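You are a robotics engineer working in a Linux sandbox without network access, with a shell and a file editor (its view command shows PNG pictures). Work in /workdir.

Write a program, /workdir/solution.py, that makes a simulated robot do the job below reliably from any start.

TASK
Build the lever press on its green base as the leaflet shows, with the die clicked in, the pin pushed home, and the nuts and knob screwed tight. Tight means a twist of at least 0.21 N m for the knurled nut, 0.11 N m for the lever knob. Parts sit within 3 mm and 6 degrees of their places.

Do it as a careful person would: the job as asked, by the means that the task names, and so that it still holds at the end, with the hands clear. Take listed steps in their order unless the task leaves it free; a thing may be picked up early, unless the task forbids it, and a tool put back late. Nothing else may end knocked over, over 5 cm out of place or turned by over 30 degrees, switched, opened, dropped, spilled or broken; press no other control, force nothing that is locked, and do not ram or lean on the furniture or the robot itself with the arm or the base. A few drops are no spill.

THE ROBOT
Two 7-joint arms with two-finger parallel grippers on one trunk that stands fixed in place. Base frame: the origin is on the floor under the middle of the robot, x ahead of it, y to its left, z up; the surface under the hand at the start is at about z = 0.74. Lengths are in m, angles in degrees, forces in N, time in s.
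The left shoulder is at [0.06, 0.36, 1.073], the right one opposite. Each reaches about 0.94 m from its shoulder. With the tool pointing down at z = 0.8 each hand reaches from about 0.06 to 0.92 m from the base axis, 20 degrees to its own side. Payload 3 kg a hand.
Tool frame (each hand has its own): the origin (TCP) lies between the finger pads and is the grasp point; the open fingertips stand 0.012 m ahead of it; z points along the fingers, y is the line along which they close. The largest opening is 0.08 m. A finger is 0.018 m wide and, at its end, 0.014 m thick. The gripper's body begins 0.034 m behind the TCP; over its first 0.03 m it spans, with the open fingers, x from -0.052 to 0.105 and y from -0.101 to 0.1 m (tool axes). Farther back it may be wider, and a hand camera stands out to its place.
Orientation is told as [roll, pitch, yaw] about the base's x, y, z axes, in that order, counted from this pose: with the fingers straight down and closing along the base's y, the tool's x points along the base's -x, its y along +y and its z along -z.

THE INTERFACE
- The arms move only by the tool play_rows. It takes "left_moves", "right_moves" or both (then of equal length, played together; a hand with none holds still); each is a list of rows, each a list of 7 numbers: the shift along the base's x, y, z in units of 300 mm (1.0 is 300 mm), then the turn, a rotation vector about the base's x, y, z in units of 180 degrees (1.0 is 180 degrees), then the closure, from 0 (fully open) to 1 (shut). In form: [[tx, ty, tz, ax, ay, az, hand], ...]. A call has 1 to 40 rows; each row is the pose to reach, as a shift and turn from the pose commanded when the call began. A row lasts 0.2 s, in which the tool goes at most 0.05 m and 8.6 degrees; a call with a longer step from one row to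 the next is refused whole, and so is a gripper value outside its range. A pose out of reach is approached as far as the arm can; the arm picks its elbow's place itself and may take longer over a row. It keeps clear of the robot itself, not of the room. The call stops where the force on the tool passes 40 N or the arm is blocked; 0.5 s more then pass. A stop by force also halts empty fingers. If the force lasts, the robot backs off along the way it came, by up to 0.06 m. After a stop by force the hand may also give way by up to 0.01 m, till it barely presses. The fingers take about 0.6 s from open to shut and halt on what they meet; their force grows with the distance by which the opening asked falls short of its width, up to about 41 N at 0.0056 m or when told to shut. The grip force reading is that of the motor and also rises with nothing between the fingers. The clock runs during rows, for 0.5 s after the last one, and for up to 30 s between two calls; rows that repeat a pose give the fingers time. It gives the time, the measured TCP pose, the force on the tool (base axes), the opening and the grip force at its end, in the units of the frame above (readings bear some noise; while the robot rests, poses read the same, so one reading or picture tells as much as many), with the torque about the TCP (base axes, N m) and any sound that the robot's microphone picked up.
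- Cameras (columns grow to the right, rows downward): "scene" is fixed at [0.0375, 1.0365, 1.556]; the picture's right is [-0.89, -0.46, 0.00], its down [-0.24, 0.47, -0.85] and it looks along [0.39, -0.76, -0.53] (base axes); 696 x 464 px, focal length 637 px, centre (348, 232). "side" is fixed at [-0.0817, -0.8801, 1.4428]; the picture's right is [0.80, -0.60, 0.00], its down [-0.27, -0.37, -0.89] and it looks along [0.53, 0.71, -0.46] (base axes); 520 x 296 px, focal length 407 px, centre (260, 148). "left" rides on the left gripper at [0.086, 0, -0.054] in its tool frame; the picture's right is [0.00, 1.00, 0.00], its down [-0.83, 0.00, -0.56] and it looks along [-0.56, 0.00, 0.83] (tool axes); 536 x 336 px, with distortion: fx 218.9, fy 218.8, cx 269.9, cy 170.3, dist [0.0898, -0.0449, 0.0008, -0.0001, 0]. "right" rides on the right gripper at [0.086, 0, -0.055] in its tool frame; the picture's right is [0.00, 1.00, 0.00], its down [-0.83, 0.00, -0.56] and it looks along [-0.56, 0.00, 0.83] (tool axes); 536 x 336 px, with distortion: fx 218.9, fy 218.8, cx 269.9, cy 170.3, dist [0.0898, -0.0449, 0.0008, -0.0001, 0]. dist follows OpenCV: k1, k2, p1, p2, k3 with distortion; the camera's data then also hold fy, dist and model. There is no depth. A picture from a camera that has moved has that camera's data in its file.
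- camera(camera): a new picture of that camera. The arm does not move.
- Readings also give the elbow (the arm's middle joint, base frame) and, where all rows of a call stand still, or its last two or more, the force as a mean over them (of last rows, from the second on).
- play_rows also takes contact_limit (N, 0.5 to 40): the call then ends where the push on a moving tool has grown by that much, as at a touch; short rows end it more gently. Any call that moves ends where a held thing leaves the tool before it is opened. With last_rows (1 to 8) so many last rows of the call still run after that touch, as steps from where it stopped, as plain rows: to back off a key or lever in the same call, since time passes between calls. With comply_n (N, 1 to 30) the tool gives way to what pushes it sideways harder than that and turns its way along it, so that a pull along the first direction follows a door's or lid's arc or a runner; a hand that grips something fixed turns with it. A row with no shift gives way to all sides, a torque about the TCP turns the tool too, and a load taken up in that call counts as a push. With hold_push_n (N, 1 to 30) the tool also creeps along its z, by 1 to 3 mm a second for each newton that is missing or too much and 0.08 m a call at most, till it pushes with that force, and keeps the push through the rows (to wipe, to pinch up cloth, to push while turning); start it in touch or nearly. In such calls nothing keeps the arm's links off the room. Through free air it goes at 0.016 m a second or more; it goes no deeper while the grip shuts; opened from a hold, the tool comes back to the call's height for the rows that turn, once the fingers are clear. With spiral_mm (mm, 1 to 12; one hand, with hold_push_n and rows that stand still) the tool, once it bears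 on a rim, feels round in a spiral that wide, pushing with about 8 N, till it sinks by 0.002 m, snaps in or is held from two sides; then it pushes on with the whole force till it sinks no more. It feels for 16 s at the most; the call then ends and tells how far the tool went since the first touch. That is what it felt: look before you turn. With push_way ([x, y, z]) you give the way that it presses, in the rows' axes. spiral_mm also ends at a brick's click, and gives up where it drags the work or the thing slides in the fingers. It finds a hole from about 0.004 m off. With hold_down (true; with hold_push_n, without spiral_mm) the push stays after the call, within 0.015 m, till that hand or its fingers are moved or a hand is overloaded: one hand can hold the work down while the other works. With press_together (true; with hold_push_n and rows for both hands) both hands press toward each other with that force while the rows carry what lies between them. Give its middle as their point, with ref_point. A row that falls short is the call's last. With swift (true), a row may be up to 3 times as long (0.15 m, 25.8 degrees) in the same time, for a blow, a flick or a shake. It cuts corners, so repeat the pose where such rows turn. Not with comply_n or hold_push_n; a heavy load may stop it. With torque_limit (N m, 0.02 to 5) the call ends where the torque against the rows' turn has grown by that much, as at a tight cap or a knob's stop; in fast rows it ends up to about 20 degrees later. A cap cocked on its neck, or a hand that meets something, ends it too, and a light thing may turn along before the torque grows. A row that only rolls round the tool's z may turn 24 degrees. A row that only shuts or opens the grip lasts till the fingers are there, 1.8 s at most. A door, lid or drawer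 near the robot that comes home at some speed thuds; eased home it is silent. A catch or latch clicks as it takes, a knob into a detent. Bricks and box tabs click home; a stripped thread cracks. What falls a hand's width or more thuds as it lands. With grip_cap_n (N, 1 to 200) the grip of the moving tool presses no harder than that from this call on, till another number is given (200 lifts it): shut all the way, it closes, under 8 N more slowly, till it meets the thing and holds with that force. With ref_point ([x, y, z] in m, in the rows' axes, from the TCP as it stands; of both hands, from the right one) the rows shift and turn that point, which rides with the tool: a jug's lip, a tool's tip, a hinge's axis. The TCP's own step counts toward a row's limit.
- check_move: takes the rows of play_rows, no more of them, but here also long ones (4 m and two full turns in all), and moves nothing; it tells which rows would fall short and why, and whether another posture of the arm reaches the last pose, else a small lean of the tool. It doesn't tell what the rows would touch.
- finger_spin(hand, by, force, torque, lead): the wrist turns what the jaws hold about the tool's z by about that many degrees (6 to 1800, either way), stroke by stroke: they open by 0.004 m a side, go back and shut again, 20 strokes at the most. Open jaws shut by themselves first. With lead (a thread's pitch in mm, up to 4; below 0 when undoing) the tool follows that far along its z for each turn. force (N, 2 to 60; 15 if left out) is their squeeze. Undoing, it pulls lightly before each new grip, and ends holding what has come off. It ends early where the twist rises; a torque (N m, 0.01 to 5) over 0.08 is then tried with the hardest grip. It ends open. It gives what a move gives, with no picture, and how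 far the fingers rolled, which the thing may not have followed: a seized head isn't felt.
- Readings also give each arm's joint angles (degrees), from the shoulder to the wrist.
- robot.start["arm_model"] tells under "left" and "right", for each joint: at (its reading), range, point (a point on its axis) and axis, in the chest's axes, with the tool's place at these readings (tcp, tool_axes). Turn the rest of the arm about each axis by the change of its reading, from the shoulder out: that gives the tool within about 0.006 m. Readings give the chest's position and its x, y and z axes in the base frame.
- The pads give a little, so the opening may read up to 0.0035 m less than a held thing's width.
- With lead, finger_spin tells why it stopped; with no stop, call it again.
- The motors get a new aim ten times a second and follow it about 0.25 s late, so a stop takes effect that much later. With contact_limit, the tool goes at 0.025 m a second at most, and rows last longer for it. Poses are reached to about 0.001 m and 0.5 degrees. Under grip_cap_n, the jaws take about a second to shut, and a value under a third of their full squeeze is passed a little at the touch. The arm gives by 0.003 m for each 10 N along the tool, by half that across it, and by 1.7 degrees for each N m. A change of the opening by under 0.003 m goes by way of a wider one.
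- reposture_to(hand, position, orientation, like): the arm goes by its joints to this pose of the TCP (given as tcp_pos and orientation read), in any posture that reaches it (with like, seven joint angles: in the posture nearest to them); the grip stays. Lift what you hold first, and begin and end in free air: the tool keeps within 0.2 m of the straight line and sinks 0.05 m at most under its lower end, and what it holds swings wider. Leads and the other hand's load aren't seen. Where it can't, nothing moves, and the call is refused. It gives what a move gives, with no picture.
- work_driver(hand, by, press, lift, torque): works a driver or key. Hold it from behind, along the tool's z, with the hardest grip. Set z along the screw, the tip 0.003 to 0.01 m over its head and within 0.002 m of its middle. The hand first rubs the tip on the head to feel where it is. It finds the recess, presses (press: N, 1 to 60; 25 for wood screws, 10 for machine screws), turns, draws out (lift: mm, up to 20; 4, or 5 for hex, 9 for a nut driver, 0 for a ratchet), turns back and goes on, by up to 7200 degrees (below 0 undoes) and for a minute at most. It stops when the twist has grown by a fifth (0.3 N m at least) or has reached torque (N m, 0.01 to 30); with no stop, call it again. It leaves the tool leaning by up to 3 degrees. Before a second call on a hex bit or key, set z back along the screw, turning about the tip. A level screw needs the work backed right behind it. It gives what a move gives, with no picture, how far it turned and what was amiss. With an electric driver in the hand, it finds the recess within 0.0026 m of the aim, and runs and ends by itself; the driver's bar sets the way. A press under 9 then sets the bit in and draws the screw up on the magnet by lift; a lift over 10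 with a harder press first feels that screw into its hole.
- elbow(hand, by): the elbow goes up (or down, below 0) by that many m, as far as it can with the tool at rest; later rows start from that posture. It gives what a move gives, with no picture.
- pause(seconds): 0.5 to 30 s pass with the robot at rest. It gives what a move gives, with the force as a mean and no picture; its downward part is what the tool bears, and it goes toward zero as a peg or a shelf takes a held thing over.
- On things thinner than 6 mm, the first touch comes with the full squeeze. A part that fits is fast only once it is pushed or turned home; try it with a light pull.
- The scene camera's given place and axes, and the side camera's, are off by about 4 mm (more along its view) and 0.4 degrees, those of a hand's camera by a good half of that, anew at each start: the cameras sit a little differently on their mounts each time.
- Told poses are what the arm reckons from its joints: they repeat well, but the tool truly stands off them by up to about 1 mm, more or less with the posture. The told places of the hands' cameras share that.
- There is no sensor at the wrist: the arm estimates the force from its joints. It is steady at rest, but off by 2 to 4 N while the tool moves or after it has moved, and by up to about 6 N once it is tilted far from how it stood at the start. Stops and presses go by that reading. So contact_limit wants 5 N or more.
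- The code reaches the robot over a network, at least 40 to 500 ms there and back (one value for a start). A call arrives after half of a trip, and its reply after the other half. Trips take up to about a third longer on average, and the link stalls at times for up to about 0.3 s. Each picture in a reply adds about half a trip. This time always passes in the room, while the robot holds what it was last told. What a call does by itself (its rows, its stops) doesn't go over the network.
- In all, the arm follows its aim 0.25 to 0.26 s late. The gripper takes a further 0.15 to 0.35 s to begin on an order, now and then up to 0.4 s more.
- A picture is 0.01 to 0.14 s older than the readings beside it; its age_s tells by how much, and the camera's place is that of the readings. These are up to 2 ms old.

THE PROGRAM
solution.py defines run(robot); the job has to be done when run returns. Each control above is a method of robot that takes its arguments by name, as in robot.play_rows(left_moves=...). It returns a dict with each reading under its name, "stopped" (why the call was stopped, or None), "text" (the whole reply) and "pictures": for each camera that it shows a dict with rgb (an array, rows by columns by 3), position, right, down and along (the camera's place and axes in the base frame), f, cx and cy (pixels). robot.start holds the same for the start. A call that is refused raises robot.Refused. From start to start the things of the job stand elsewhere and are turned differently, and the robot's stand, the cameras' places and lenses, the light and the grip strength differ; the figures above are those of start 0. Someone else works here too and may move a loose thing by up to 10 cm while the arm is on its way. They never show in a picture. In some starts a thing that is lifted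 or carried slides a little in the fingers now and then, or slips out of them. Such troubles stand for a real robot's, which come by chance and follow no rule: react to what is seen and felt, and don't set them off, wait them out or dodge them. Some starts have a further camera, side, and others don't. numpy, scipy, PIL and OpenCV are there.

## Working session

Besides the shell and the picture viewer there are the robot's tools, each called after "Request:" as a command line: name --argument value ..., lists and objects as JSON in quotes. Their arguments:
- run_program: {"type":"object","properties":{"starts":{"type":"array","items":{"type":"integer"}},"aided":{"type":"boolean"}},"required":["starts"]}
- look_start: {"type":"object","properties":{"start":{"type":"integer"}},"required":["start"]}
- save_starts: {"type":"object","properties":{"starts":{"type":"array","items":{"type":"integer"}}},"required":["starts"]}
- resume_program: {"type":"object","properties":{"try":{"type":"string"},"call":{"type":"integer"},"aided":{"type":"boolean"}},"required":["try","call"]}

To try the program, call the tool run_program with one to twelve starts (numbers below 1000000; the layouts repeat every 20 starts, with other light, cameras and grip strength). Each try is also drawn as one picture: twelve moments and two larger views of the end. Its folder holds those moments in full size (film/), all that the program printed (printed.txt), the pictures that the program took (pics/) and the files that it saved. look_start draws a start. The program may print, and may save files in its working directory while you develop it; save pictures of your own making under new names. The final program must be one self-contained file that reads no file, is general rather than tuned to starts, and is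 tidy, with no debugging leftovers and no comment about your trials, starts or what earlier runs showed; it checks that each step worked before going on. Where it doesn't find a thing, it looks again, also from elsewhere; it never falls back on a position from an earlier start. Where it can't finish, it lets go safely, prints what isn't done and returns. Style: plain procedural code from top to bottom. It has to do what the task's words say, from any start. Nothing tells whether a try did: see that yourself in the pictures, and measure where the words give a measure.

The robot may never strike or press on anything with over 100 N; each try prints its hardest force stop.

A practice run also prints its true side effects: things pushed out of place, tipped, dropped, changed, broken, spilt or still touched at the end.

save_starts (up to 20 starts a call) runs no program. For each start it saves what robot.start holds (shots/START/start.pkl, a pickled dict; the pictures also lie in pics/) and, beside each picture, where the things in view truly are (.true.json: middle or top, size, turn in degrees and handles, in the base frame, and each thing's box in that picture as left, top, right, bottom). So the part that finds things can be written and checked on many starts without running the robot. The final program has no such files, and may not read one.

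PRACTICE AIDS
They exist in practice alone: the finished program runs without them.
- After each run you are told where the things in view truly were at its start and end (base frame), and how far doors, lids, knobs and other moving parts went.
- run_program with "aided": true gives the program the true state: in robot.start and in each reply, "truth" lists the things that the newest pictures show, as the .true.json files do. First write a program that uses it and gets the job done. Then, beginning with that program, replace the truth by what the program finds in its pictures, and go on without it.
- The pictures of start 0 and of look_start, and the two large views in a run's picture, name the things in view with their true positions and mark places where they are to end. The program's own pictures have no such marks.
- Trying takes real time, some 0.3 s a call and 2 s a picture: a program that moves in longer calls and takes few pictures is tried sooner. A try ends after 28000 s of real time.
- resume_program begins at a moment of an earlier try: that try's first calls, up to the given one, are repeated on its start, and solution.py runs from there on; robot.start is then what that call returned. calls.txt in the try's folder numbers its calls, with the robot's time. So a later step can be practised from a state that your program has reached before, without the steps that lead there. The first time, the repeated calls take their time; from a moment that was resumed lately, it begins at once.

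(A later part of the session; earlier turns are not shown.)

Request:
run_program --starts '[142,143,146,147,149,151]'

```text
start 142: the program ran to its end; ended at 1606 s after 1087 calls; force stops 0; side effects: none; picture: runs/045_start142/film.png
truly, at the start (base frame, m): spring seat middle [0.387, 0.128, 0.744], turned 113.0 degrees; return spring middle [0.259, 0.302, 0.757], turned -54.0 degrees; rubber buffer middle [0.57, 0.187, 0.746], turned -145.0 degrees; thick washer middle [0.39, -0.039, 0.76], turned -99.0 degrees; spring seat middle [0.388, 0.279, 0.744], turned 150.0 degrees; return spring middle [0.578, 0.373, 0.757], turned -52.0 degrees; rubber buffer middle [0.587, 0.041, 0.746], turned -14.0 degrees; thick washer middle [0.383, -0.088, 0.76], turned -99.0 degrees; slide bar middle [0.506, 0.322, 0.747], turned -76.0 degrees; punch middle [0.307, 0.157, 0.78], turned -76.0 degrees; press bridge middle [0.493, -0.089, 0.765], turned -117.0 degrees; press lever middle [0.553, -0.25, 0.75], turned -90.0 degrees; pivot pin middle [0.33, 0.065, 0.747], turned -66.0 degrees; nest die middle [0.44, 0.417, 0.75], turned 26.0 degrees; knurled nut middle [0.268, -0.063, 0.748], turned 102.0 degrees; knurled nut middle [0.318, -0.199, 0.748], turned 9.0 degrees
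truly, at the end (base frame, m): spring seat middle [0.495, 0.042, 0.758], turned 137.0 degrees; return spring middle [0.495, 0.042, 0.779], turned -72.0 degrees; rubber buffer middle [0.495, 0.138, 0.816], turned -170.0 degrees; thick washer middle [0.494, 0.042, 0.839], turned -99.0 degrees; spring seat middle [0.495, 0.138, 0.758], turned 144.0 degrees; return spring middle [0.495, 0.138, 0.779], turned -96.0 degrees; rubber buffer middle [0.495, 0.042, 0.816], turned -111.0 degrees; thick washer middle [0.494, 0.138, 0.839], turned -83.0 degrees; slide bar middle [0.495, 0.09, 0.803], turned -90.0 degrees; punch middle [0.495, 0.09, 0.82], turned -87.0 degrees; press bridge middle [0.509, 0.09, 0.848], turned -90.0 degrees; press lever middle [0.483, 0.09, 0.864], turned -90.0 degrees; pivot pin middle [0.528, 0.082, 0.861], turned 166.0 degrees; nest die middle [0.495, 0.09, 0.758], turned -10.0 degrees; knurled nut middle [0.495, 0.138, 0.85], turned 35.0 degrees; knurled nut middle [0.495, 0.042, 0.85], turned -69.0 degrees
Trying again: the spring sits askew in the fingers
Trying again: the nut is not where it was seen
The nut is tight, at about 0.52 N m.
The nut is tight, at about 0.43 N m.
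The knob is tight, at about 0.36 N m.
The press is built.

start 143: the program ran to its end; ended at 2294 s after 1736 calls; force stops 0; side effects: none; picture: runs/045_start143/film.png
truly, at the start (base frame, m): spring seat middle [0.658, 0.371, 0.744], turned -65.0 degrees; return spring middle [0.709, 0.314, 0.757], turned -123.0 degrees; rubber buffer middle [0.5, 0.235, 0.746], turned 23.0 degrees; thick washer middle [0.509, -0.061, 0.76], turned -89.0 degrees; spring seat middle [0.509, 0.429, 0.744], turned 58.0 degrees; return spring middle [0.44, 0.183, 0.757], turned 20.0 degrees; rubber buffer middle [0.773, 0.412, 0.746], turned 108.0 degrees; thick washer middle [0.51, -0.111, 0.76], turned -89.0 degrees; slide bar middle [0.606, 0.24, 0.747], turned -77.0 degrees; punch middle [0.496, 0.177, 0.78], turned -107.0 degrees; press bridge middle [0.597, -0.143, 0.765], turned -90.0 degrees; press lever middle [0.435, -0.027, 0.75], turned -171.0 degrees; pivot pin middle [0.523, -0.001, 0.747], turned -115.0 degrees; nest die middle [0.548, 0.104, 0.75], turned -67.0 degrees; knurled nut middle [0.504, 0.289, 0.748], turned 145.0 degrees; knurled nut middle [0.696, -0.065, 0.748], turned -54.0 degrees
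truly, at the end (base frame, m): spring seat middle [0.645, 0.138, 0.758], turned -71.0 degrees; return spring middle [0.645, 0.138, 0.779], turned -147.0 degrees; rubber buffer middle [0.645, 0.042, 0.816], turned 23.0 degrees; thick washer middle [0.644, 0.138, 0.839], turned -81.0 degrees; spring seat middle [0.645, 0.042, 0.758], turned 34.0 degrees; return spring middle [0.645, 0.041, 0.779], turned -63.0 degrees; rubber buffer middle [0.645, 0.138, 0.816], turned 122.0 degrees; thick washer middle [0.644, 0.042, 0.839], turned -92.0 degrees; slide bar middle [0.645, 0.09, 0.803], turned -90.0 degrees; punch middle [0.645, 0.09, 0.82], turned -112.0 degrees; press bridge middle [0.659, 0.089, 0.848], turned -90.0 degrees; press lever middle [0.634, 0.089, 0.864], turned -90.0 degrees; pivot pin middle [0.679, 0.082, 0.861], turned 166.0 degrees; nest die middle [0.645, 0.09, 0.758], turned -73.0 degrees; knurled nut middle [0.645, 0.138, 0.85], turned 55.0 degrees; knurled nut middle [0.645, 0.042, 0.85], turned -95.0 degrees
Trying again: the die is not where it was seen
The nut is tight, at about 0.25 N m.
The nut is tight, at about 0.25 N m.
The knob is tight, at about 0.30 N m.
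The press is built.

start 146: the program ran to its end; ended at 1866 s after 965 calls; force stops 0; side effects: none; picture: runs/045_start146/film.png
truly, at the start (base frame, m): spring seat middle [0.431, 0.187, 0.744], turned 62.0 degrees; return spring middle [0.548, 0.319, 0.757], turned 147.0 degrees; rubber buffer middle [0.567, 0.244, 0.746], turned -95.0 degrees; thick washer middle [0.572, -0.013, 0.76], turned -56.0 degrees; spring seat middle [0.767, 0.209, 0.744], turned -2.0 degrees; return spring middle [0.572, 0.395, 0.757], turned -53.0 degrees; rubber buffer middle [0.695, 0.231, 0.746], turned -20.0 degrees; thick washer middle [0.6, -0.054, 0.76], turned -56.0 degrees; slide bar middle [0.637, 0.286, 0.747], turned -96.0 degrees; punch middle [0.438, 0.082, 0.78], turned -100.0 degrees; press bridge middle [0.744, -0.165, 0.765], turned 103.0 degrees; press lever middle [0.545, -0.204, 0.75], turned 68.0 degrees; pivot pin middle [0.514, 0.093, 0.747], turned -78.0 degrees; nest die middle [0.475, 0.332, 0.75], turned -82.0 degrees; knurled nut middle [0.757, -0.052, 0.748], turned -94.0 degrees; knurled nut middle [0.432, -0.082, 0.748], turned 62.0 degrees
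truly, at the end (base frame, m): spring seat middle [0.645, 0.042, 0.758], turned 49.0 degrees; return spring middle [0.645, 0.043, 0.779], turned 123.0 degrees; rubber buffer middle [0.645, 0.137, 0.816], turned -102.0 degrees; thick washer middle [0.644, 0.042, 0.839], turned -73.0 degrees; spring seat middle [0.645, 0.138, 0.758], turned -30.0 degrees; return spring middle [0.644, 0.138, 0.779], turned -84.0 degrees; rubber buffer middle [0.645, 0.041, 0.816], turned 4.0 degrees; thick washer middle [0.644, 0.138, 0.839], turned -32.0 degrees; slide bar middle [0.645, 0.09, 0.803], turned -89.0 degrees; punch middle [0.645, 0.089, 0.82], turned -99.0 degrees; press bridge middle [0.66, 0.089, 0.848], turned -90.0 degrees; press lever middle [0.634, 0.09, 0.864], turned -91.0 degrees; pivot pin middle [0.678, 0.081, 0.861], turned 166.0 degrees; nest die middle [0.645, 0.09, 0.758], turned -106.0 degrees; knurled nut middle [0.645, 0.042, 0.85], turned -119.0 degrees; knurled nut middle [0.645, 0.138, 0.85], turned -5.0 degrees
The nut is tight, at about 0.46 N m.
The nut is tight, at about 0.46 N m.
The knob is tight, at about 0.29 N m.
The press is built.

start 147: the program ran to its end; ended at 1783 s after 1187 calls; force stops 0; side effects: none; picture: runs/045_start147/film.png
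truly, at the start (base frame, m): spring seat middle [0.57, -0.034, 0.744], turned 3.0 degrees; return spring middle [0.293, 0.254, 0.757], turned 18.0 degrees; rubber buffer middle [0.377, -0.165, 0.746], turned -93.0 degrees; thick washer middle [0.396, -0.227, 0.76], turned -91.0 degrees; spring seat middle [0.625, 0.083, 0.744], turned 54.0 degrees; return spring middle [0.33, 0.126, 0.757], turned -66.0 degrees; rubber buffer middle [0.529, 0.209, 0.746], turned 81.0 degrees; thick washer middle [0.396, -0.277, 0.76], turned -91.0 degrees; slide bar middle [0.501, 0.099, 0.747], turned 124.0 degrees; punch middle [0.391, -0.004, 0.78], turned -104.0 degrees; press bridge middle [0.578, -0.26, 0.765], turned 15.0 degrees; press lever middle [0.343, -0.397, 0.75], turned 80.0 degrees; pivot pin middle [0.334, -0.025, 0.747], turned -114.0 degrees; nest die middle [0.387, 0.159, 0.75], turned -137.0 degrees; knurled nut middle [0.547, -0.365, 0.748], turned 3.0 degrees; knurled nut middle [0.453, -0.24, 0.748], turned 108.0 degrees
truly, at the end (base frame, m): spring seat middle [0.495, -0.108, 0.758], turned 57.0 degrees; return spring middle [0.494, -0.108, 0.779], turned -17.0 degrees; rubber buffer middle [0.495, -0.108, 0.816], turned -39.0 degrees; thick washer middle [0.494, -0.012, 0.839], turned -80.0 degrees; spring seat middle [0.495, -0.012, 0.758], turned 21.0 degrees; return spring middle [0.494, -0.013, 0.779], turned -73.0 degrees; thick washer middle [0.494, -0.108, 0.839], turned -104.0 degrees; slide bar middle [0.495, -0.061, 0.803], turned 90.0 degrees; punch middle [0.495, -0.06, 0.82], turned -119.0 degrees; press bridge middle [0.509, -0.06, 0.848], turned -90.0 degrees; press lever middle [0.483, -0.06, 0.864], turned -91.0 degrees; pivot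 pin middle [0.528, -0.068, 0.861], turned 167.0 degrees; nest die middle [0.495, -0.06, 0.758], turned -83.0 degrees; knurled nut middle [0.495, -0.012, 0.85], turned -2.0 degrees; knurled nut middle [0.495, -0.108, 0.85], turned 3.0 degrees; lever knob middle [0.412, -0.059, 0.884], turned -35.0 degrees
Trying again: the bridge is not where it was seen
The nut is tight, at about 0.39 N m.
The nut is tight, at about 0.36 N m.
The knob is tight, at about 0.30 N m.
The press is built.

start 149: the program ran to its end; ended at 1368 s after 703 calls; force stops 0; side effects: none; picture: runs/045_start149/film.png
truly, at the start (base frame, m): spring seat middle [0.542, -0.061, 0.744], turned 5.0 degrees; return spring middle [0.605, 0.004, 0.757], turned 4.0 degrees; rubber buffer middle [0.657, 0.195, 0.746], turned 53.0 degrees; thick washer middle [0.521, -0.172, 0.76], turned -108.0 degrees; spring seat middle [0.59, 0.071, 0.744], turned -8.0 degrees; return spring middle [0.504, 0.161, 0.757], turned -81.0 degrees; rubber buffer middle [0.578, 0.196, 0.746], turned -27.0 degrees; thick washer middle [0.506, -0.22, 0.76], turned -108.0 degrees; slide bar middle [0.573, 0.298, 0.747], turned 21.0 degrees; punch middle [0.523, 0.09, 0.78], turned -95.0 degrees; press bridge middle [0.681, -0.179, 0.765], turned 164.0 degrees; press lever middle [0.695, -0.352, 0.75], turned 101.0 degrees; pivot pin middle [0.557, 0.009, 0.747], turned -118.0 degrees; nest die middle [0.796, 0.201, 0.75], turned -20.0 degrees; knurled nut middle [0.674, 0.135, 0.748], turned 45.0 degrees; knurled nut middle [0.763, 0.115, 0.748], turned 30.0 degrees
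truly, at the end (base frame, m): spring seat middle [0.695, 0.038, 0.758], turned 2.0 degrees; return spring middle [0.695, -0.059, 0.779], turned 28.0 degrees; rubber buffer middle [0.657, 0.195, 0.746], turned 53.0 degrees; thick washer middle [0.521, -0.172, 0.76], turned -108.0 degrees; spring seat middle [0.695, -0.058, 0.758], turned 11.0 degrees; return spring middle [0.694, 0.039, 0.779], turned -95.0 degrees; rubber buffer middle [0.578, 0.196, 0.746], turned -27.0 degrees; thick washer middle [0.506, -0.22, 0.76], turned -108.0 degrees; slide bar middle [0.573, 0.298, 0.747], turned 21.0 degrees; punch middle [0.523, 0.09, 0.78], turned -95.0 degrees; press bridge middle [0.681, -0.179, 0.765], turned 164.0 degrees; press lever middle [0.695, -0.352, 0.75], turned 101.0 degrees; pivot pin middle [0.557, 0.009, 0.747], turned -118.0 degrees; nest die middle [0.695, -0.01, 0.758], turned -8.0 degrees; knurled nut middle [0.674, 0.135, 0.748], turned 45.0 degrees; knurled nut middle [0.763, 0.115, 0.748], turned 30.0 degrees
Stopped: the spring was not found. Not fitted: spring, bar, buffer, buffer, punch, bridge, washer, washer, nut, nut, lever, pin, knob

start 151: the program ran to its end; ended at 1503 s after 1127 calls; force stops 0; side effects: none; picture: runs/045_start151/film.png
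truly, at the start (base frame, m): spring seat middle [0.481, 0.28, 0.744], turned 172.0 degrees; return spring middle [0.555, 0.279, 0.757], turned 70.0 degrees; rubber buffer middle [0.543, 0.135, 0.746], turned -130.0 degrees; thick washer middle [0.549, -0.064, 0.76], turned -124.0 degrees; spring seat middle [0.706, 0.246, 0.744], turned -89.0 degrees; return spring middle [0.577, 0.213, 0.757], turned 21.0 degrees; rubber buffer middle [0.593, 0.422, 0.746], turned 87.0 degrees; thick washer middle [0.521, -0.105, 0.76], turned -124.0 degrees; slide bar middle [0.737, 0.336, 0.747], turned -43.0 degrees; punch middle [0.627, 0.281, 0.78], turned -94.0 degrees; press bridge middle [0.761, -0.107, 0.765], turned 157.0 degrees; press lever middle [0.582, -0.193, 0.75], turned 84.0 degrees; pivot pin middle [0.543, 0.035, 0.747], turned -103.0 degrees; nest die middle [0.493, 0.495, 0.75], turned 30.0 degrees; knurled nut middle [0.79, 0.203, 0.748], turned -101.0 degrees; knurled nut middle [0.639, -0.076, 0.748], turned 123.0 degrees
truly, at the end (base frame, m): spring seat middle [0.695, 0.188, 0.758], turned 179.0 degrees; return spring middle [0.694, 0.188, 0.779], turned 54.0 degrees; rubber buffer middle [0.695, 0.092, 0.816], turned -129.0 degrees; thick washer middle [0.694, 0.188, 0.839], turned -78.0 degrees; spring seat middle [0.695, 0.092, 0.758], turned -69.0 degrees; return spring middle [0.695, 0.092, 0.779], turned 69.0 degrees; rubber buffer middle [0.695, 0.188, 0.816], turned 87.0 degrees; thick washer middle [0.694, 0.092, 0.839], turned -137.0 degrees; slide bar middle [0.695, 0.141, 0.803], turned -90.0 degrees; punch middle [0.695, 0.14, 0.82], turned -111.0 degrees; press bridge middle [0.709, 0.14, 0.848], turned -90.0 degrees; press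 lever middle [0.683, 0.14, 0.864], turned -90.0 degrees; pivot pin middle [0.728, 0.133, 0.861], turned 166.0 degrees; nest die middle [0.695, 0.14, 0.758], turned -11.0 degrees; knurled nut middle [0.695, 0.092, 0.85], turned -93.0 degrees; knurled nut middle [0.695, 0.188, 0.85], turned 61.0 degrees
The nut is tight, at about 0.45 N m.
The nut is tight, at about 0.41 N m.
The knob is tight, at about 0.27 N m.
The press is built.
```

```bash
cd /workdir; ls runs/045_start149 runs/045_start149/pics | head -120; cat runs/045_start149/printed.txt | head -60; cat src/j_fit.py
```

```text
runs/045_start149:
calls.txt
film
film.png
pics
printed.txt
solution.py

runs/045_start149/pics:
000_left.json
000_left.png
000_right.json
000_right.png
000_scene.json
000_scene.png
000_side.json
000_side.png
005_left.json
005_left.png
010_right.json
010_right.png
014_right.json
014_right.png
017_right.json
017_right.png
021_right.json
021_right.png
025_right.json
025_right.png
029_right.json
029_right.png
032_right.json
032_right.png
036_right.json
036_right.png
039_right.json
039_right.png
043_right.json
043_right.png
046_right.json
046_right.png
050_right.json
050_right.png
055_left.json
055_left.png
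059_left.json
059_left.png
062_left.json
062_left.png
066_left.json
066_left.png
070_left.json
070_left.png
074_left.json
074_left.png
077_left.json
077_left.png
080_left.json
080_left.png
084_left.json
084_left.png
088_left.json
088_left.png
091_left.json
091_left.png
095_left.json
095_left.png
098_left.json
098_left.png
101_left.json
101_left.png
103_left.json
103_left.png
108_left.json
108_left.png
114_left.json
114_left.png
120_left.json
120_left.png
126_left.json
126_left.png
132_left.json
132_left.png
137_left.json
137_left.png
143_left.json
143_left.png
149_left.json
149_left.png
154_left.json
154_left.png
160_left.json
160_left.png
166_left.json
166_left.png
171_left.json
171_left.png
181_left.json
181_left.png
186_right.json
186_right.png
188_right.json
188_right.png
191_right.json
191_right.png
194_right.json
194_right.png
196_right.json
196_right.png
205_right.json
205_right.png
208_right.json
208_right.png
212_right.json
212_right.png
214_right.json
214_right.png
217_right.json
217_right.png
219_right.json
Stopped: the spring was not found. Not fitted: spring, bar, buffer, buffer, punch, bridge, washer, washer, nut, nut, lever, pin, knob
# ---------------------------------------------------------------- fitting the parts

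def inward(step):
    return state["base"][:3, 1] if step.kind == "pin" else -UP


def short_of_place(step, gap, like=None):
    """The pose of the part on its way in, that far short of its place, and else like the given one."""
    place = state["base"] @ step.place
    like = place if like is None else like
    return shifted(like, inward(step) * ((place - like)[:3, 3] @ inward(step) - gap))


def with_parts(points, steps):
    return np.vstack([points] + [points_of(SHAPES[step.kind], short_of_place(step, 0)) for step in steps])


def next_use(kind):
    """The steps before the next one for this kind of part, and the poses in which it may be let go then."""
    fitted = sum(thing["fitted"] for thing in state["things"] if thing["kind"] == kind)
    index = [step.kind for step in STEPS].index(kind) + fitted
    return STEPS[:index], [(like, 0.0) for like in likenesses(kind, short_of_place(STEPS[index], STEPS[index].release))]


def cost_onward(kind, pose, points):
    """What it costs to go on from a pose on the bench: to the press, or else to a better way to lie."""
    rank, targets = rank_of(kind, pose), next_use(kind)[1][::3 if kind in ROUND else 1]
    if rank and kind in THREADS:
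        targets = []
    for (pitch, roll, lower), yaw in itertools.product(RESTS[kind], range(0, 360, 45)):
        if lower < rank and (kind, lower) != ("punch", 0):
            targets.append((frame(*pose[:2, 3], state["bench"], yaw) @ resting(kind, pitch, roll), 4 + 15 * lower))
    grips = grips_of(kind, pose, GRIP_CHOICES[1], 4) if rank else grips_of(kind, pose, STRAIGHT)
    ways = transfers({"kind": kind, "pose": pose}, targets, grips, points)
    return ways[0]["cost"] if ways else np.inf


def stopovers(thing):
    """Poses on the bench from which the part is easier to fit, each with the cost of what is then left to do."""
    kind, stops = thing["kind"], []
    points, near = with_parts(obstacles(thing), next_use(kind)[0]), apply(state["base"], (-120, 0, 0))
    for pitch, roll, rank in RESTS[kind]:
        if rank <= rank_of(kind, thing["pose"]) and (kind, rank) != ("punch", 0):
            for pose in bench_poses(kind, resting(kind, pitch, roll), points, near, 4 if rank else 10):
                if (cost := cost_onward(kind, pose, points) + 2 + 3 * rank) < np.inf:
                    stops += [(like, cost) for like in likenesses(kind, pose)[::5 if stands_round(kind, pose) else 1]]
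    return stops


def choose_transfer(things, to_press):
    """Which of these like parts to move and how: to the press if that is asked and can be done, else to a stopover."""
    kind, ways, stops = things[0]["kind"], [], {}
    for choices, final in itertools.product(GRIP_CHOICES, (True, False)):
        if final and (not to_press or (kind in THREADS and choices is not STRAIGHT)):
            continue
        for k, thing in enumerate(things):
            if not final and k not in stops:
                stops[k] = stopovers(thing)
            targets, count = (next_use(kind)[1], 1) if final else (stops[k], 4)
            grips = grips_of(kind, thing["pose"], choices, count)
            ways += [dict(item, final=final) for item in transfers(thing, targets, grips, obstacles(thing))]
        plan = first_in_reach(ways, 20 if kind == "pin" else 12)
        if plan:
            return plan
    return first_in_reach(ways, np.inf)


def effort(thing, points):
    """How hard it is to get at a loose part."""
    kind, least = thing["kind"], np.inf
    for choices, extra in zip(GRIP_CHOICES, (0, 5)):
        if least > extra:
            for hand, grip, like in itertools.product(HANDS, grips_of(kind, thing["pose"], choices, 4),
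                                                      likenesses(kind, thing["pose"])):
                pick = above(like @ grip["pose"], state["bench"], grip["open"])
                least = min(least, awkwardness(hand, pick, grip["open"], points) + grip["cost"] + extra)
    return least


def next_transfer(step):
    """The next part to move for this step: first those that would be hard to get at after it."""
    for thing in state["things"]:
        if not thing["fitted"] and thing["kind"] != step.kind:
            points = obstacles(thing)
            later = effort(thing, with_parts(points, [step]))
            if later > 7 and later > effort(thing, points) + 4 and (plan := choose_transfer([thing], False)):
                return plan
    plan = choose_transfer(loose(step.kind), True)
    thing = plan["thing"] if plan else loose(step.kind)[0]
    failures = len(state["shunned"])
    if (not plan or failures in (5, 9, 13) or (failures and "guess" in thing)) and dislodge(thing):
        raise Mishap(f"the {thing['kind']} had to be moved to where it can be gripped")
    if not plan:
        forget(thing)
        raise Mishap(f"no hand can get at the {step.kind}")
    return plan


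def line_up(step, target):
    """Brings the held part before its opening. Gives the target as this hand's camera sees it."""
    load = state["load"]
    hand, outward = load["hand"], -inward(step) * (step.entry + 4 - step.release)
    guide = next(thing for thing in state["things"] if thing["kind"] == step.guide)
    lift()
    check_hold()
    carry(shifted(target @ inv(load["held"]), outward + UP * 8))
    view = look(hand)
    has_slid(view)
    check_hold()
    view["mask"] *= 1 - cover_of(view, SHAPES[step.kind], view["tool"] @ load["held"], 3)
    seen, score = refine([view], SHAPES[step.guide], guide["pose"], freedom(1, 1, 0.3, yaw=0.2), press_parts(guide))
    corrected = seen @ inv(guide["pose"]) @ target
    if score > 0.35 and size(twist_between(target, corrected)) < 4:
        target = corrected
    move_freely(hand, shifted(target @ inv(load["held"]), outward), step=5)
    return target


def check_hold():
    kind, slid = state["load"]["thing"]["kind"], state["load"]["slid"]
    if max(abs(slid[4]) / 5, abs(slid[0]) / 3, abs(slid[2]) / 8) > (3 if kind == "punch" else 1):
        raise Mishap(f"the {kind} sits askew in the fingers")


def slide_in(step, target):
    """Moves the held part to the target, feeling round for the opening where it meets a rim."""
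    load, direction = state["load"], inward(step)
    hand, slack = load["hand"], 4 if step.kind in FASTENED else 2.2
    start, across = state["aim"][hand], [axis for axis in state["base"][:3, :3].T if abs(axis @ direction) < 0.5]
    for aside in sorted(shift_grid(3, 1.5, across), key=size):
        goal = shifted(target, aside) @ inv(load["held"])
        if aside.any():
            back = shifted(state["aim"][hand], -direction * 3)
            move(hand, back, shifted(goal, direction * ((back - goal)[:3, 3] @ direction)), contact_limit=12)
        for limit in (6, 8, 10):
            move(hand, goal, step=1.5, contact_limit=limit)
            if (goal - tool(hand))[:3, 3] @ direction < slack:
                return
        has_slid(look(hand))
    move(hand, start, contact_limit=20)
    raise Mishap(f"the {step.kind} did not go in")


def click_in(step):
    """Presses on the held part, harder each time, till it is heard to click."""
    hand = state["load"]["hand"]
    for newtons in (12, 20, 28):
        play(hand, [state["aim"][hand]] * 8, hold_push_n=newtons, push_way=list(inward(step)))
        if "snap" in state["heard"] or "click" in state["heard"]:
            return
    raise Mishap(f"the {step.kind} did not click in")


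def push_home(step):
    """Pushes on the end of the pin's head with the side of the shut fingers. Tells which hand did it."""
    beside = apply(short_of_place(step, 19), (0, 0, 7)) + UP * 6
    touches = [tool_at(beside, yaw_of(state["base"]) + yaw) for yaw in (90, -90)]
    hand, touch = min(itertools.product(HANDS, touches), key=lambda item: awkwardness(*item, 0, np.zeros((0, 3))))
    before = shifted(touch, -inward(step) * 8)
    state["jaws"][hand] = 2
    make_ready(hand)
    travel(hand, backed_off(before, 40))
    move_freely(hand, before, contact_limit=10)
    move(hand, shifted(touch, inward(step) * 4), step=1, contact_limit=7)
    move_freely(hand, before, backed_off(before, 40), step=15)
    return hand


def turn_about(hand, axis, angle, sink=0.0, step=20.0, **options):
    """Turns the tool clockwise, as seen from above, about the upright axis through a point."""
    start = shifted(state["aim"][hand], -UP * sink)
    count = int(abs(angle) / step) + 1
    return play(hand, [spun(start, -angle * k / count, axis) for k in range(count + 1)], **options)


def start_thread(entry):
    """Sets the held part on its stud and turns it until it holds against a light pull."""
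    load = state["load"]
    hand, kind = load["hand"], load["thing"]["kind"]
    for aside in ((0, 0), (0, 0), (1, 0), (-1, 0), (0, 1), (0, -1)):
        start = shifted(entry, (*aside, 0))
        turn_about(hand, start[:3, 3], wrist_turn(hand, tool(hand)) - 100, step=8)
        start = spun(start, yaw_of(state["aim"][hand] @ load["held"]) - yaw_of(start))
        move_freely(hand, start @ inv(load["held"]))
        move(hand, shifted(start, -UP * 13.5) @ inv(load["held"]), step=0.7, contact_limit=5)
        turn_about(hand, start[:3, 3], 200, sink=0.8, step=8)
        if move(hand, shifted(state["aim"][hand], UP * (8 if kind == "nut" else 14)), step=0.7, contact_limit=7):
            return
    raise Mishap(f"the {kind} did not take to its thread")


def twists_over(hand, axis, angle, count):
    """Turns the tool step by step, and gives the twist that is read after each step."""
    start = state["aim"][hand]
    return [play(hand, [spun(start, -angle * k / count, axis)])[hand + "_moment"][2] for k in range(1, count + 1)]


def screw_tight(hand, kind, place):
    """Runs the part down its stud, then turns on slowly till the fingers slip round it with more than the
    twist that counts as tight. The less twist there is to spare, the more of these strokes it takes."""
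    (grip, width), (pitch, tight, stroke, squeeze) = GRIPS[kind][0], THREADS[kind]
    axis, turned_by, stops, idle, peaks = place[:3, 3], 200.0, 0, [], []
    for _ in range(36):
        jaws(hand, width + 5.5)
        height = grip[2, 3] + 1 + max(0.0, 5.5 - (turned_by + 100) / 360) * pitch
        level = tool_at(axis + UP * height, yaw_of(tool(hand)))
        move_freely(hand, level)
        if sum(max(peak - tight, 0.05) for peak in peaks if peak > tight) > 0.48:
            move_freely(hand, backed_off(level, 45), step=15)
            print(f"The {kind} is tight, at about {np.median(peaks[-5:]):.2f} N m.")
            return
        if turned_by < 1900 and stops < 3:
            turn_about(hand, axis, wrist_turn(hand, level) - 100)
            shut_on(hand, kind, width, squeeze)
            stops = stops + 1 if turn_about(hand, axis, 200, torque_limit=0.4)["stopped"] else 0
        else:
            idle += twists_over(hand, axis, wrist_turn(hand, level) - 100, 15)
            shut_on(hand, kind, width, squeeze)
            twists = np.convolve(twists_over(hand, axis, stroke, stroke // 3), np.ones(3) / 3, "valid")
            peaks.append(np.percentile(twists, 95) - np.mean(idle))
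        turned_by += 100 - wrist_turn(hand, tool(hand))
    raise Mishap(f"the {kind} did not get tight")


def drive_home(step, target):
    """Fits the held part, which is on its way in, and leaves it."""
    hand = state["load"]["hand"]
    if step.kind in THREADS:
        unload()
        screw_tight(hand, step.kind, shifted(target, -UP * step.release))
        return
    slide_in(step, target)
    if step.kind == "die":
        click_in(step)
    let_go()
    if step.kind == "pin":
        push_home(step)


def seen_gap(step, hand):
    """How far short of its place the part is seen on the press, or None if it is not seen there."""
    kind, place = step.kind, short_of_place(step, 0)
    shape, others, views, score = SHAPES[kind], press_parts(), [], 0
    leans = (0, 3, 6) if kind == "bridge" else (0,)
    twists = freedom(0.3, 0.3, 0.5) if kind in ROUND else freedom(0.5, 0.5, 0.5, pitch=max(leans) / 2, yaw=0.5)
    for yaw, pitch in ((0, -25), (-40 * SIDE[hand], -15), (35 * SIDE[hand], -10)):
        views += look_from(hand, [facing(middle_of(shape, place), 180, yaw, pitch + 25 * (kind == "pin"))])
        home = search(views, shape, [place @ frame(pitch=lean) for lean in leans], others=others)[0]
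        home, home_score = refine(views, shape, home, twists, others)
        poses = [short_of_place(step, gap) for gap in np.arange(3.5, step.entry + 2)]
        pose, score = refine(views, shape, search(views, shape, poses, shift_grid(1, 1), others)[0], twists, others)
        if home_score > max(0.34, score - 0.1) and size(twist_between(place, home)[:3]) < 2.5:
            return 0.0
    return (place - pose)[:3, 3] @ inward(step) if score > 0.45 else None


def fit(step):
    """Does one step of the leaflet, trying again after mishaps. Gives the last mishap if it cannot."""
    kind, plan, fastened, trouble = step.kind, None, False, None
    state.update(heard="", shunned=[])
    for _ in range(18):
        try:
            if trouble:
                recover()
            trouble = None
            gap = seen_gap(step, plan["hand"]) if plan and plan["final"] and missing(kind) else None
            if gap == 0 and (fastened or kind not in FASTENED):
                note(kind, short_of_place(step, 0), fitted=True)
                return None
            fastened = False
            if gap is None:
                plan = None
                for sought in {kind, *state["last seen"]}:
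                    look_for(sought)
                if not loose(kind):
                    return f"the {kind} was not found"
                plan = next_transfer(step)
                plan["thing"]["pose"] = plan["like"]
                grasp(plan["hand"], plan["thing"], plan["grip"], plan["floor"])
                if not plan["final"]:
                    put_down(plan["target"])
                    state["shunned"].append(plan["pick"])
                    continue
                plan["target"] = line_up(step, plan["target"])
                if kind in THREADS:
                    start_thread(shifted(plan["target"], UP * (step.entry + 4 - step.release)))
            else:
                grip = dict(plan["grip"], pose=plan["grip"]["square"], open=plan["grip"]["width"] + 7)
                grasp(plan["hand"], note(kind, short_of_place(step, gap, plan["target"])), grip, state["bench"])
            drive_home(step, plan["target"])
            fastened = True
        except MISHAPS as mishap:
            trouble = str(mishap)
            print("Trying again:", trouble)
    return trouble or f"the {kind} could not be fitted"


def make_sure_of_pin():
    """The pin sits loosely in its holes, so it is pushed home once more after the work on the lever."""
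    step = next(step for step in STEPS if step.kind == "pin")
    state["things"] = [thing for thing in state["things"] if thing["kind"] != "pin"]
    recover()
    if seen_gap(step, push_home(step)) != 0:
        raise Mishap("the pin is not seen to be home")


def attempt(action):
    """Tries the action up to three times. Gives the last mishap if it never works."""
    for _ in range(3):
        try:
            return action()
        except MISHAPS as mishap:
            trouble = str(mishap)
    return trouble


def run(robot):
    state.update({"robot": robot, "readings": dict(robot.start), "heard": "", "bench": 740.0, "load": None,
                  "last seen": {}, "guesses": 0, "jaws": dict.fromkeys(HANDS, WIDE),
                  "mount": dict.fromkeys(HANDS, NOMINAL_MOUNT)})
    state["aim"] = {hand: tool(hand) for hand in HANDS}
    to_do, trouble = list(STEPS), attempt(get_to_know_bench)
    while to_do and not trouble:
        trouble = fit(to_do[0])
        if not trouble:
            to_do.pop(0)
    trouble = trouble or attempt(make_sure_of_pin)
    attempt(recover)
    for hand in HANDS:
        with contextlib.suppress(Mishap):
            park(hand)
    if trouble:
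        print(f"Stopped: {trouble}. Not fitted:", ", ".join(step.kind for step in to_do) or "nothing")
    else:
        print("The press is built.")
```

```bash
cd /workdir; cat runs/045_start149/calls.txt | cut -c1-170 | awk 'NR>=215' | grep -n -i -E "camera" | head -80; wc -l runs/045_start149/calls.txt; ls runs/045_start149/pics | grep png | tail -80 | tr '\n' ' '; cat dev/off.py
```

```text
2:216 380.0 s camera
7:221 388.0 s camera
12:226 396.0 s camera
17:231 404.0 s camera
22:236 411.9 s camera
27:241 419.8 s camera
32:246 428.2 s camera
37:251 436.1 s camera
45:259 452.9 s camera
49:263 464.3 s camera
51:265 468.5 s camera
54:268 473.3 s camera
56:270 475.3 s camera
58:272 480.5 s camera
66:280 499.8 s camera
69:283 503.7 s camera
72:286 508.3 s camera
75:289 512.7 s camera
78:292 515.3 s camera
81:295 517.6 s camera
84:298 520.5 s camera
88:302 533.0 s camera
91:305 537.8 s camera
94:308 541.1 s camera
97:311 545.3 s camera
102:316 568.2 s camera
105:319 573.4 s camera
108:322 576.7 s camera
111:325 581.3 s camera
115:329 608.8 s camera
118:332 613.8 s camera
121:335 617.1 s camera
124:338 621.5 s camera
127:341 644.8 s camera
130:344 647.4 s camera
133:347 649.8 s camera
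136:350 652.8 s camera
139:353 655.3 s camera
142:356 657.9 s camera
146:360 668.4 s camera
149:363 673.1 s camera
152:366 676.5 s camera
155:369 680.8 s camera
159:373 698.3 s camera
162:376 703.1 s camera
165:379 706.2 s camera
168:382 710.8 s camera
172:386 726.7 s camera
175:389 731.5 s camera
178:392 734.7 s camera
181:395 739.1 s camera
184:398 754.5 s camera
187:401 757.1 s camera
190:404 759.5 s camera
193:407 762.7 s camera
196:410 765.4 s camera
199:413 767.9 s camera
203:417 778.6 s camera
206:420 783.4 s camera
209:423 786.7 s camera
212:426 790.9 s camera
216:430 808.3 s camera
219:433 813.4 s camera
222:436 817.0 s camera
225:439 821.3 s camera
229:443 845.9 s camera
232:446 850.9 s camera
235:449 854.4 s camera
238:452 858.9 s camera
241:455 883.1 s camera
244:458 886.9 s camera
247:461 890.6 s camera
251:465 901.9 s camera
255:469 910.0 s camera
258:472 913.8 s camera
262:476 922.4 s camera
266:480 940.3 s camera
269:483 945.3 s camera
272:486 948.7 s camera
275:489 953.5 s camera
703 runs/045_start149/calls.txt
499_left.png 502_left.png 505_left.png 508_left.png 512_left.png 516_right.png 520_right.png 523_right.png 527_right.png 532_right.png 535_right.png 538_right.png 541_right.png 545_left.png 548_left.png 552_left.png 555_left.png 560_right.png 563_right.png 566_right.png 570_right.png 573_right.png 576_right.png 579_right.png 583_right.png 586_right.png 589_right.png 592_right.png 597_left.png 600_left.png 603_left.png 606_left.png 609_left.png 612_left.png 615_left.png 618_left.png 621_left.png 624_left.png 627_left.png 630_left.png 633_left.png 636_left.png 639_left.png 643_left.png 647_right.png 650_right.png 653_right.png 656_right.png 660_right.png 663_right.png 666_right.png 669_right.png 673_right.png 676_right.png 680_right.png 683_right.png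 686_right.png 689_right.png 692_right.png 695_right.png 698_right.png 701_right.png 704_right.png 707_right.png 710_right.png 713_right.png 716_right.png 719_right.png 722_right.png 725_right.png 728_right.png 732_right.png 736_left.png 739_left.png 742_left.png 745_left.png 749_left.png 752_left.png 755_left.png 758_left.png import os; os.environ['OMP_NUM_THREADS']='1'; os.environ['OPENBLAS_NUM_THREADS']='1'
import sys,glob,pickle,time
sys.path.insert(0,'/workdir/dev')
from ut import load,save,grid
for f in sorted(glob.glob('/workdir/src/*.py')): exec(compile(open(f).read(),f,'exec'))
np.set_printoptions(precision=2,suppress=True,linewidth=170)
def mkview(f,mount=None):
    p=load(f); h=p.get('hand') or ('left' if 'left' in os.path.basename(f) else 'right')
    v=make_view(p,p['tcp'][0]*1000,p['read'][h+'_grip_width']*1000 if 'read' in p else 80,NOMINAL_MOUNT if mount is None else mount[h])
    v['hand']=h; v['thing']=p.get('thing'); v['truth']=p.get('truth'); v['B']=p.get('B'); v['file']=f
    return v
def overlay(v,items,k=4,pad=10,wh=None,others=(),gain=True):
    uv=np.vstack([project(v,outline(v,s,p,others)[0]) if not isinstance(s,np.ndarray) else project(v,s) for s,p in items])
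    if len(uv)==0: return np.zeros((10,10,3),np.uint8)
    lo=(uv.min(0)-pad).astype(int); hi=(uv.max(0)+pad).astype(int)
    if wh: lo=((lo+hi)/2-np.array(wh)/2).astype(int); hi=lo+wh
    g=min(2,230/np.percentile(v['rgb'][max(lo[1],0):hi[1],max(lo[0],0):hi[0]],98)) if gain else 1
    M=np.array([[k,0,(0.5-lo[0])*k-0.5],[0,k,(0.5-lo[1])*k-0.5]],float)
    im=np.clip(cv2.warpAffine(v['rgb']*np.float32(g),M,tuple(((hi-lo)*k).astype(int)),flags=cv2.INTER_CUBIC),0,255).astype(np.uint8)
    for q in np.round((uv-lo+0.5)*k-1).astype(int): cv2.rectangle(im,tuple(q),tuple(q+1),(255,0,255),-1)
    return np.ascontiguousarray(im[::-1,::-1])
def rectify(v,pose,xs,ys,res):
    x,y=np.meshgrid(np.arange(xs[0],xs[1],res),np.arange(ys[1],ys[0],-res))
    px=project(v,apply(pose,np.stack([x,y,0*x],-1)))
    return sample(v['rgb'],px,cv2.INTER_CUBIC),sample(v['mask'],px)
def ruled(im,xs,ys,res,step=5):
    im=np.clip(im*min(2.2,240/np.percentile(im,98)),0,255).astype(np.uint8).copy()
    for x in range(int(np.ceil(xs[0]/step))*step,int(xs[1]),step):
        for y in range(int(np.ceil(ys[0]/step))*step,int(ys[1]),step):
            cv2.circle(im,(round((x-xs[0])/res),round((ys[1]-y)/res)),1 if x%10==0 and y%10==0 else 0,(0,255,255),-1)
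        if x%10==0: cv2.putText(im,str(x),(round((x-xs[0])/res)-8,10),0,0.35,(255,255,255),1)
    for y in range(int(np.ceil(ys[0]/10))*10,int(ys[1]),10): cv2.putText(im,str(y),(0,round((ys[1]-y)/res)+4),0,0.35,(255,255,255),1)
    return im
def truepose(t):
    k=t['name'].split()[-1]; c=np.array(t['centre'])*1000; z=t['foot_top_z'][0]*1000
    if k=='bar': return frame(c[0],c[1],z,t['yaw']+90)
    if k=='bridge': return frame(c[0],c[1],z,t['yaw']+90)@frame(x=-15)
    if k=='lever': return frame(c[0],c[1],z,t['yaw']+90)
    if k=='pin': return frame(c[0],c[1],z,t['yaw']+90)@frame(y=-16.5)
    return frame(c[0],c[1],z)
def V(f):
    p=pickle.load(open(f,'rb')); p['rgb']=cv2.imdecode(p['png'],-1)
    v=make_view(p,p['tcp_mm'],p['opening'],p['mount']); v.update(load=p['load'],truth=p['truth'],things=p['things'],base=p['base'],file=f,raw=p['rgb'])
    return v
def views_of(run,lo=0,hi=99999): return [f for f in sorted(glob.glob(f'/workdir/runs/{run}/v*.pkl')) if lo<=int(f[-8:-4])<=hi]
def prep(run,lo,hi):
    views=[V(f) for f in views_of(run,lo,hi)]
    s=pickle.load(open([f for f in sorted(glob.glob(f'/workdir/runs/{run}/s[0-9]*.pkl')) if int(os.path.basename(f)[1:5])<=lo][-1],'rb')); state.update(s); state['things']=views[0]['things']
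    state['stands']=[(STANDS['punch' if len(a)==1 else 'washer'],b) for a,b in state['stands']]
    return views
```

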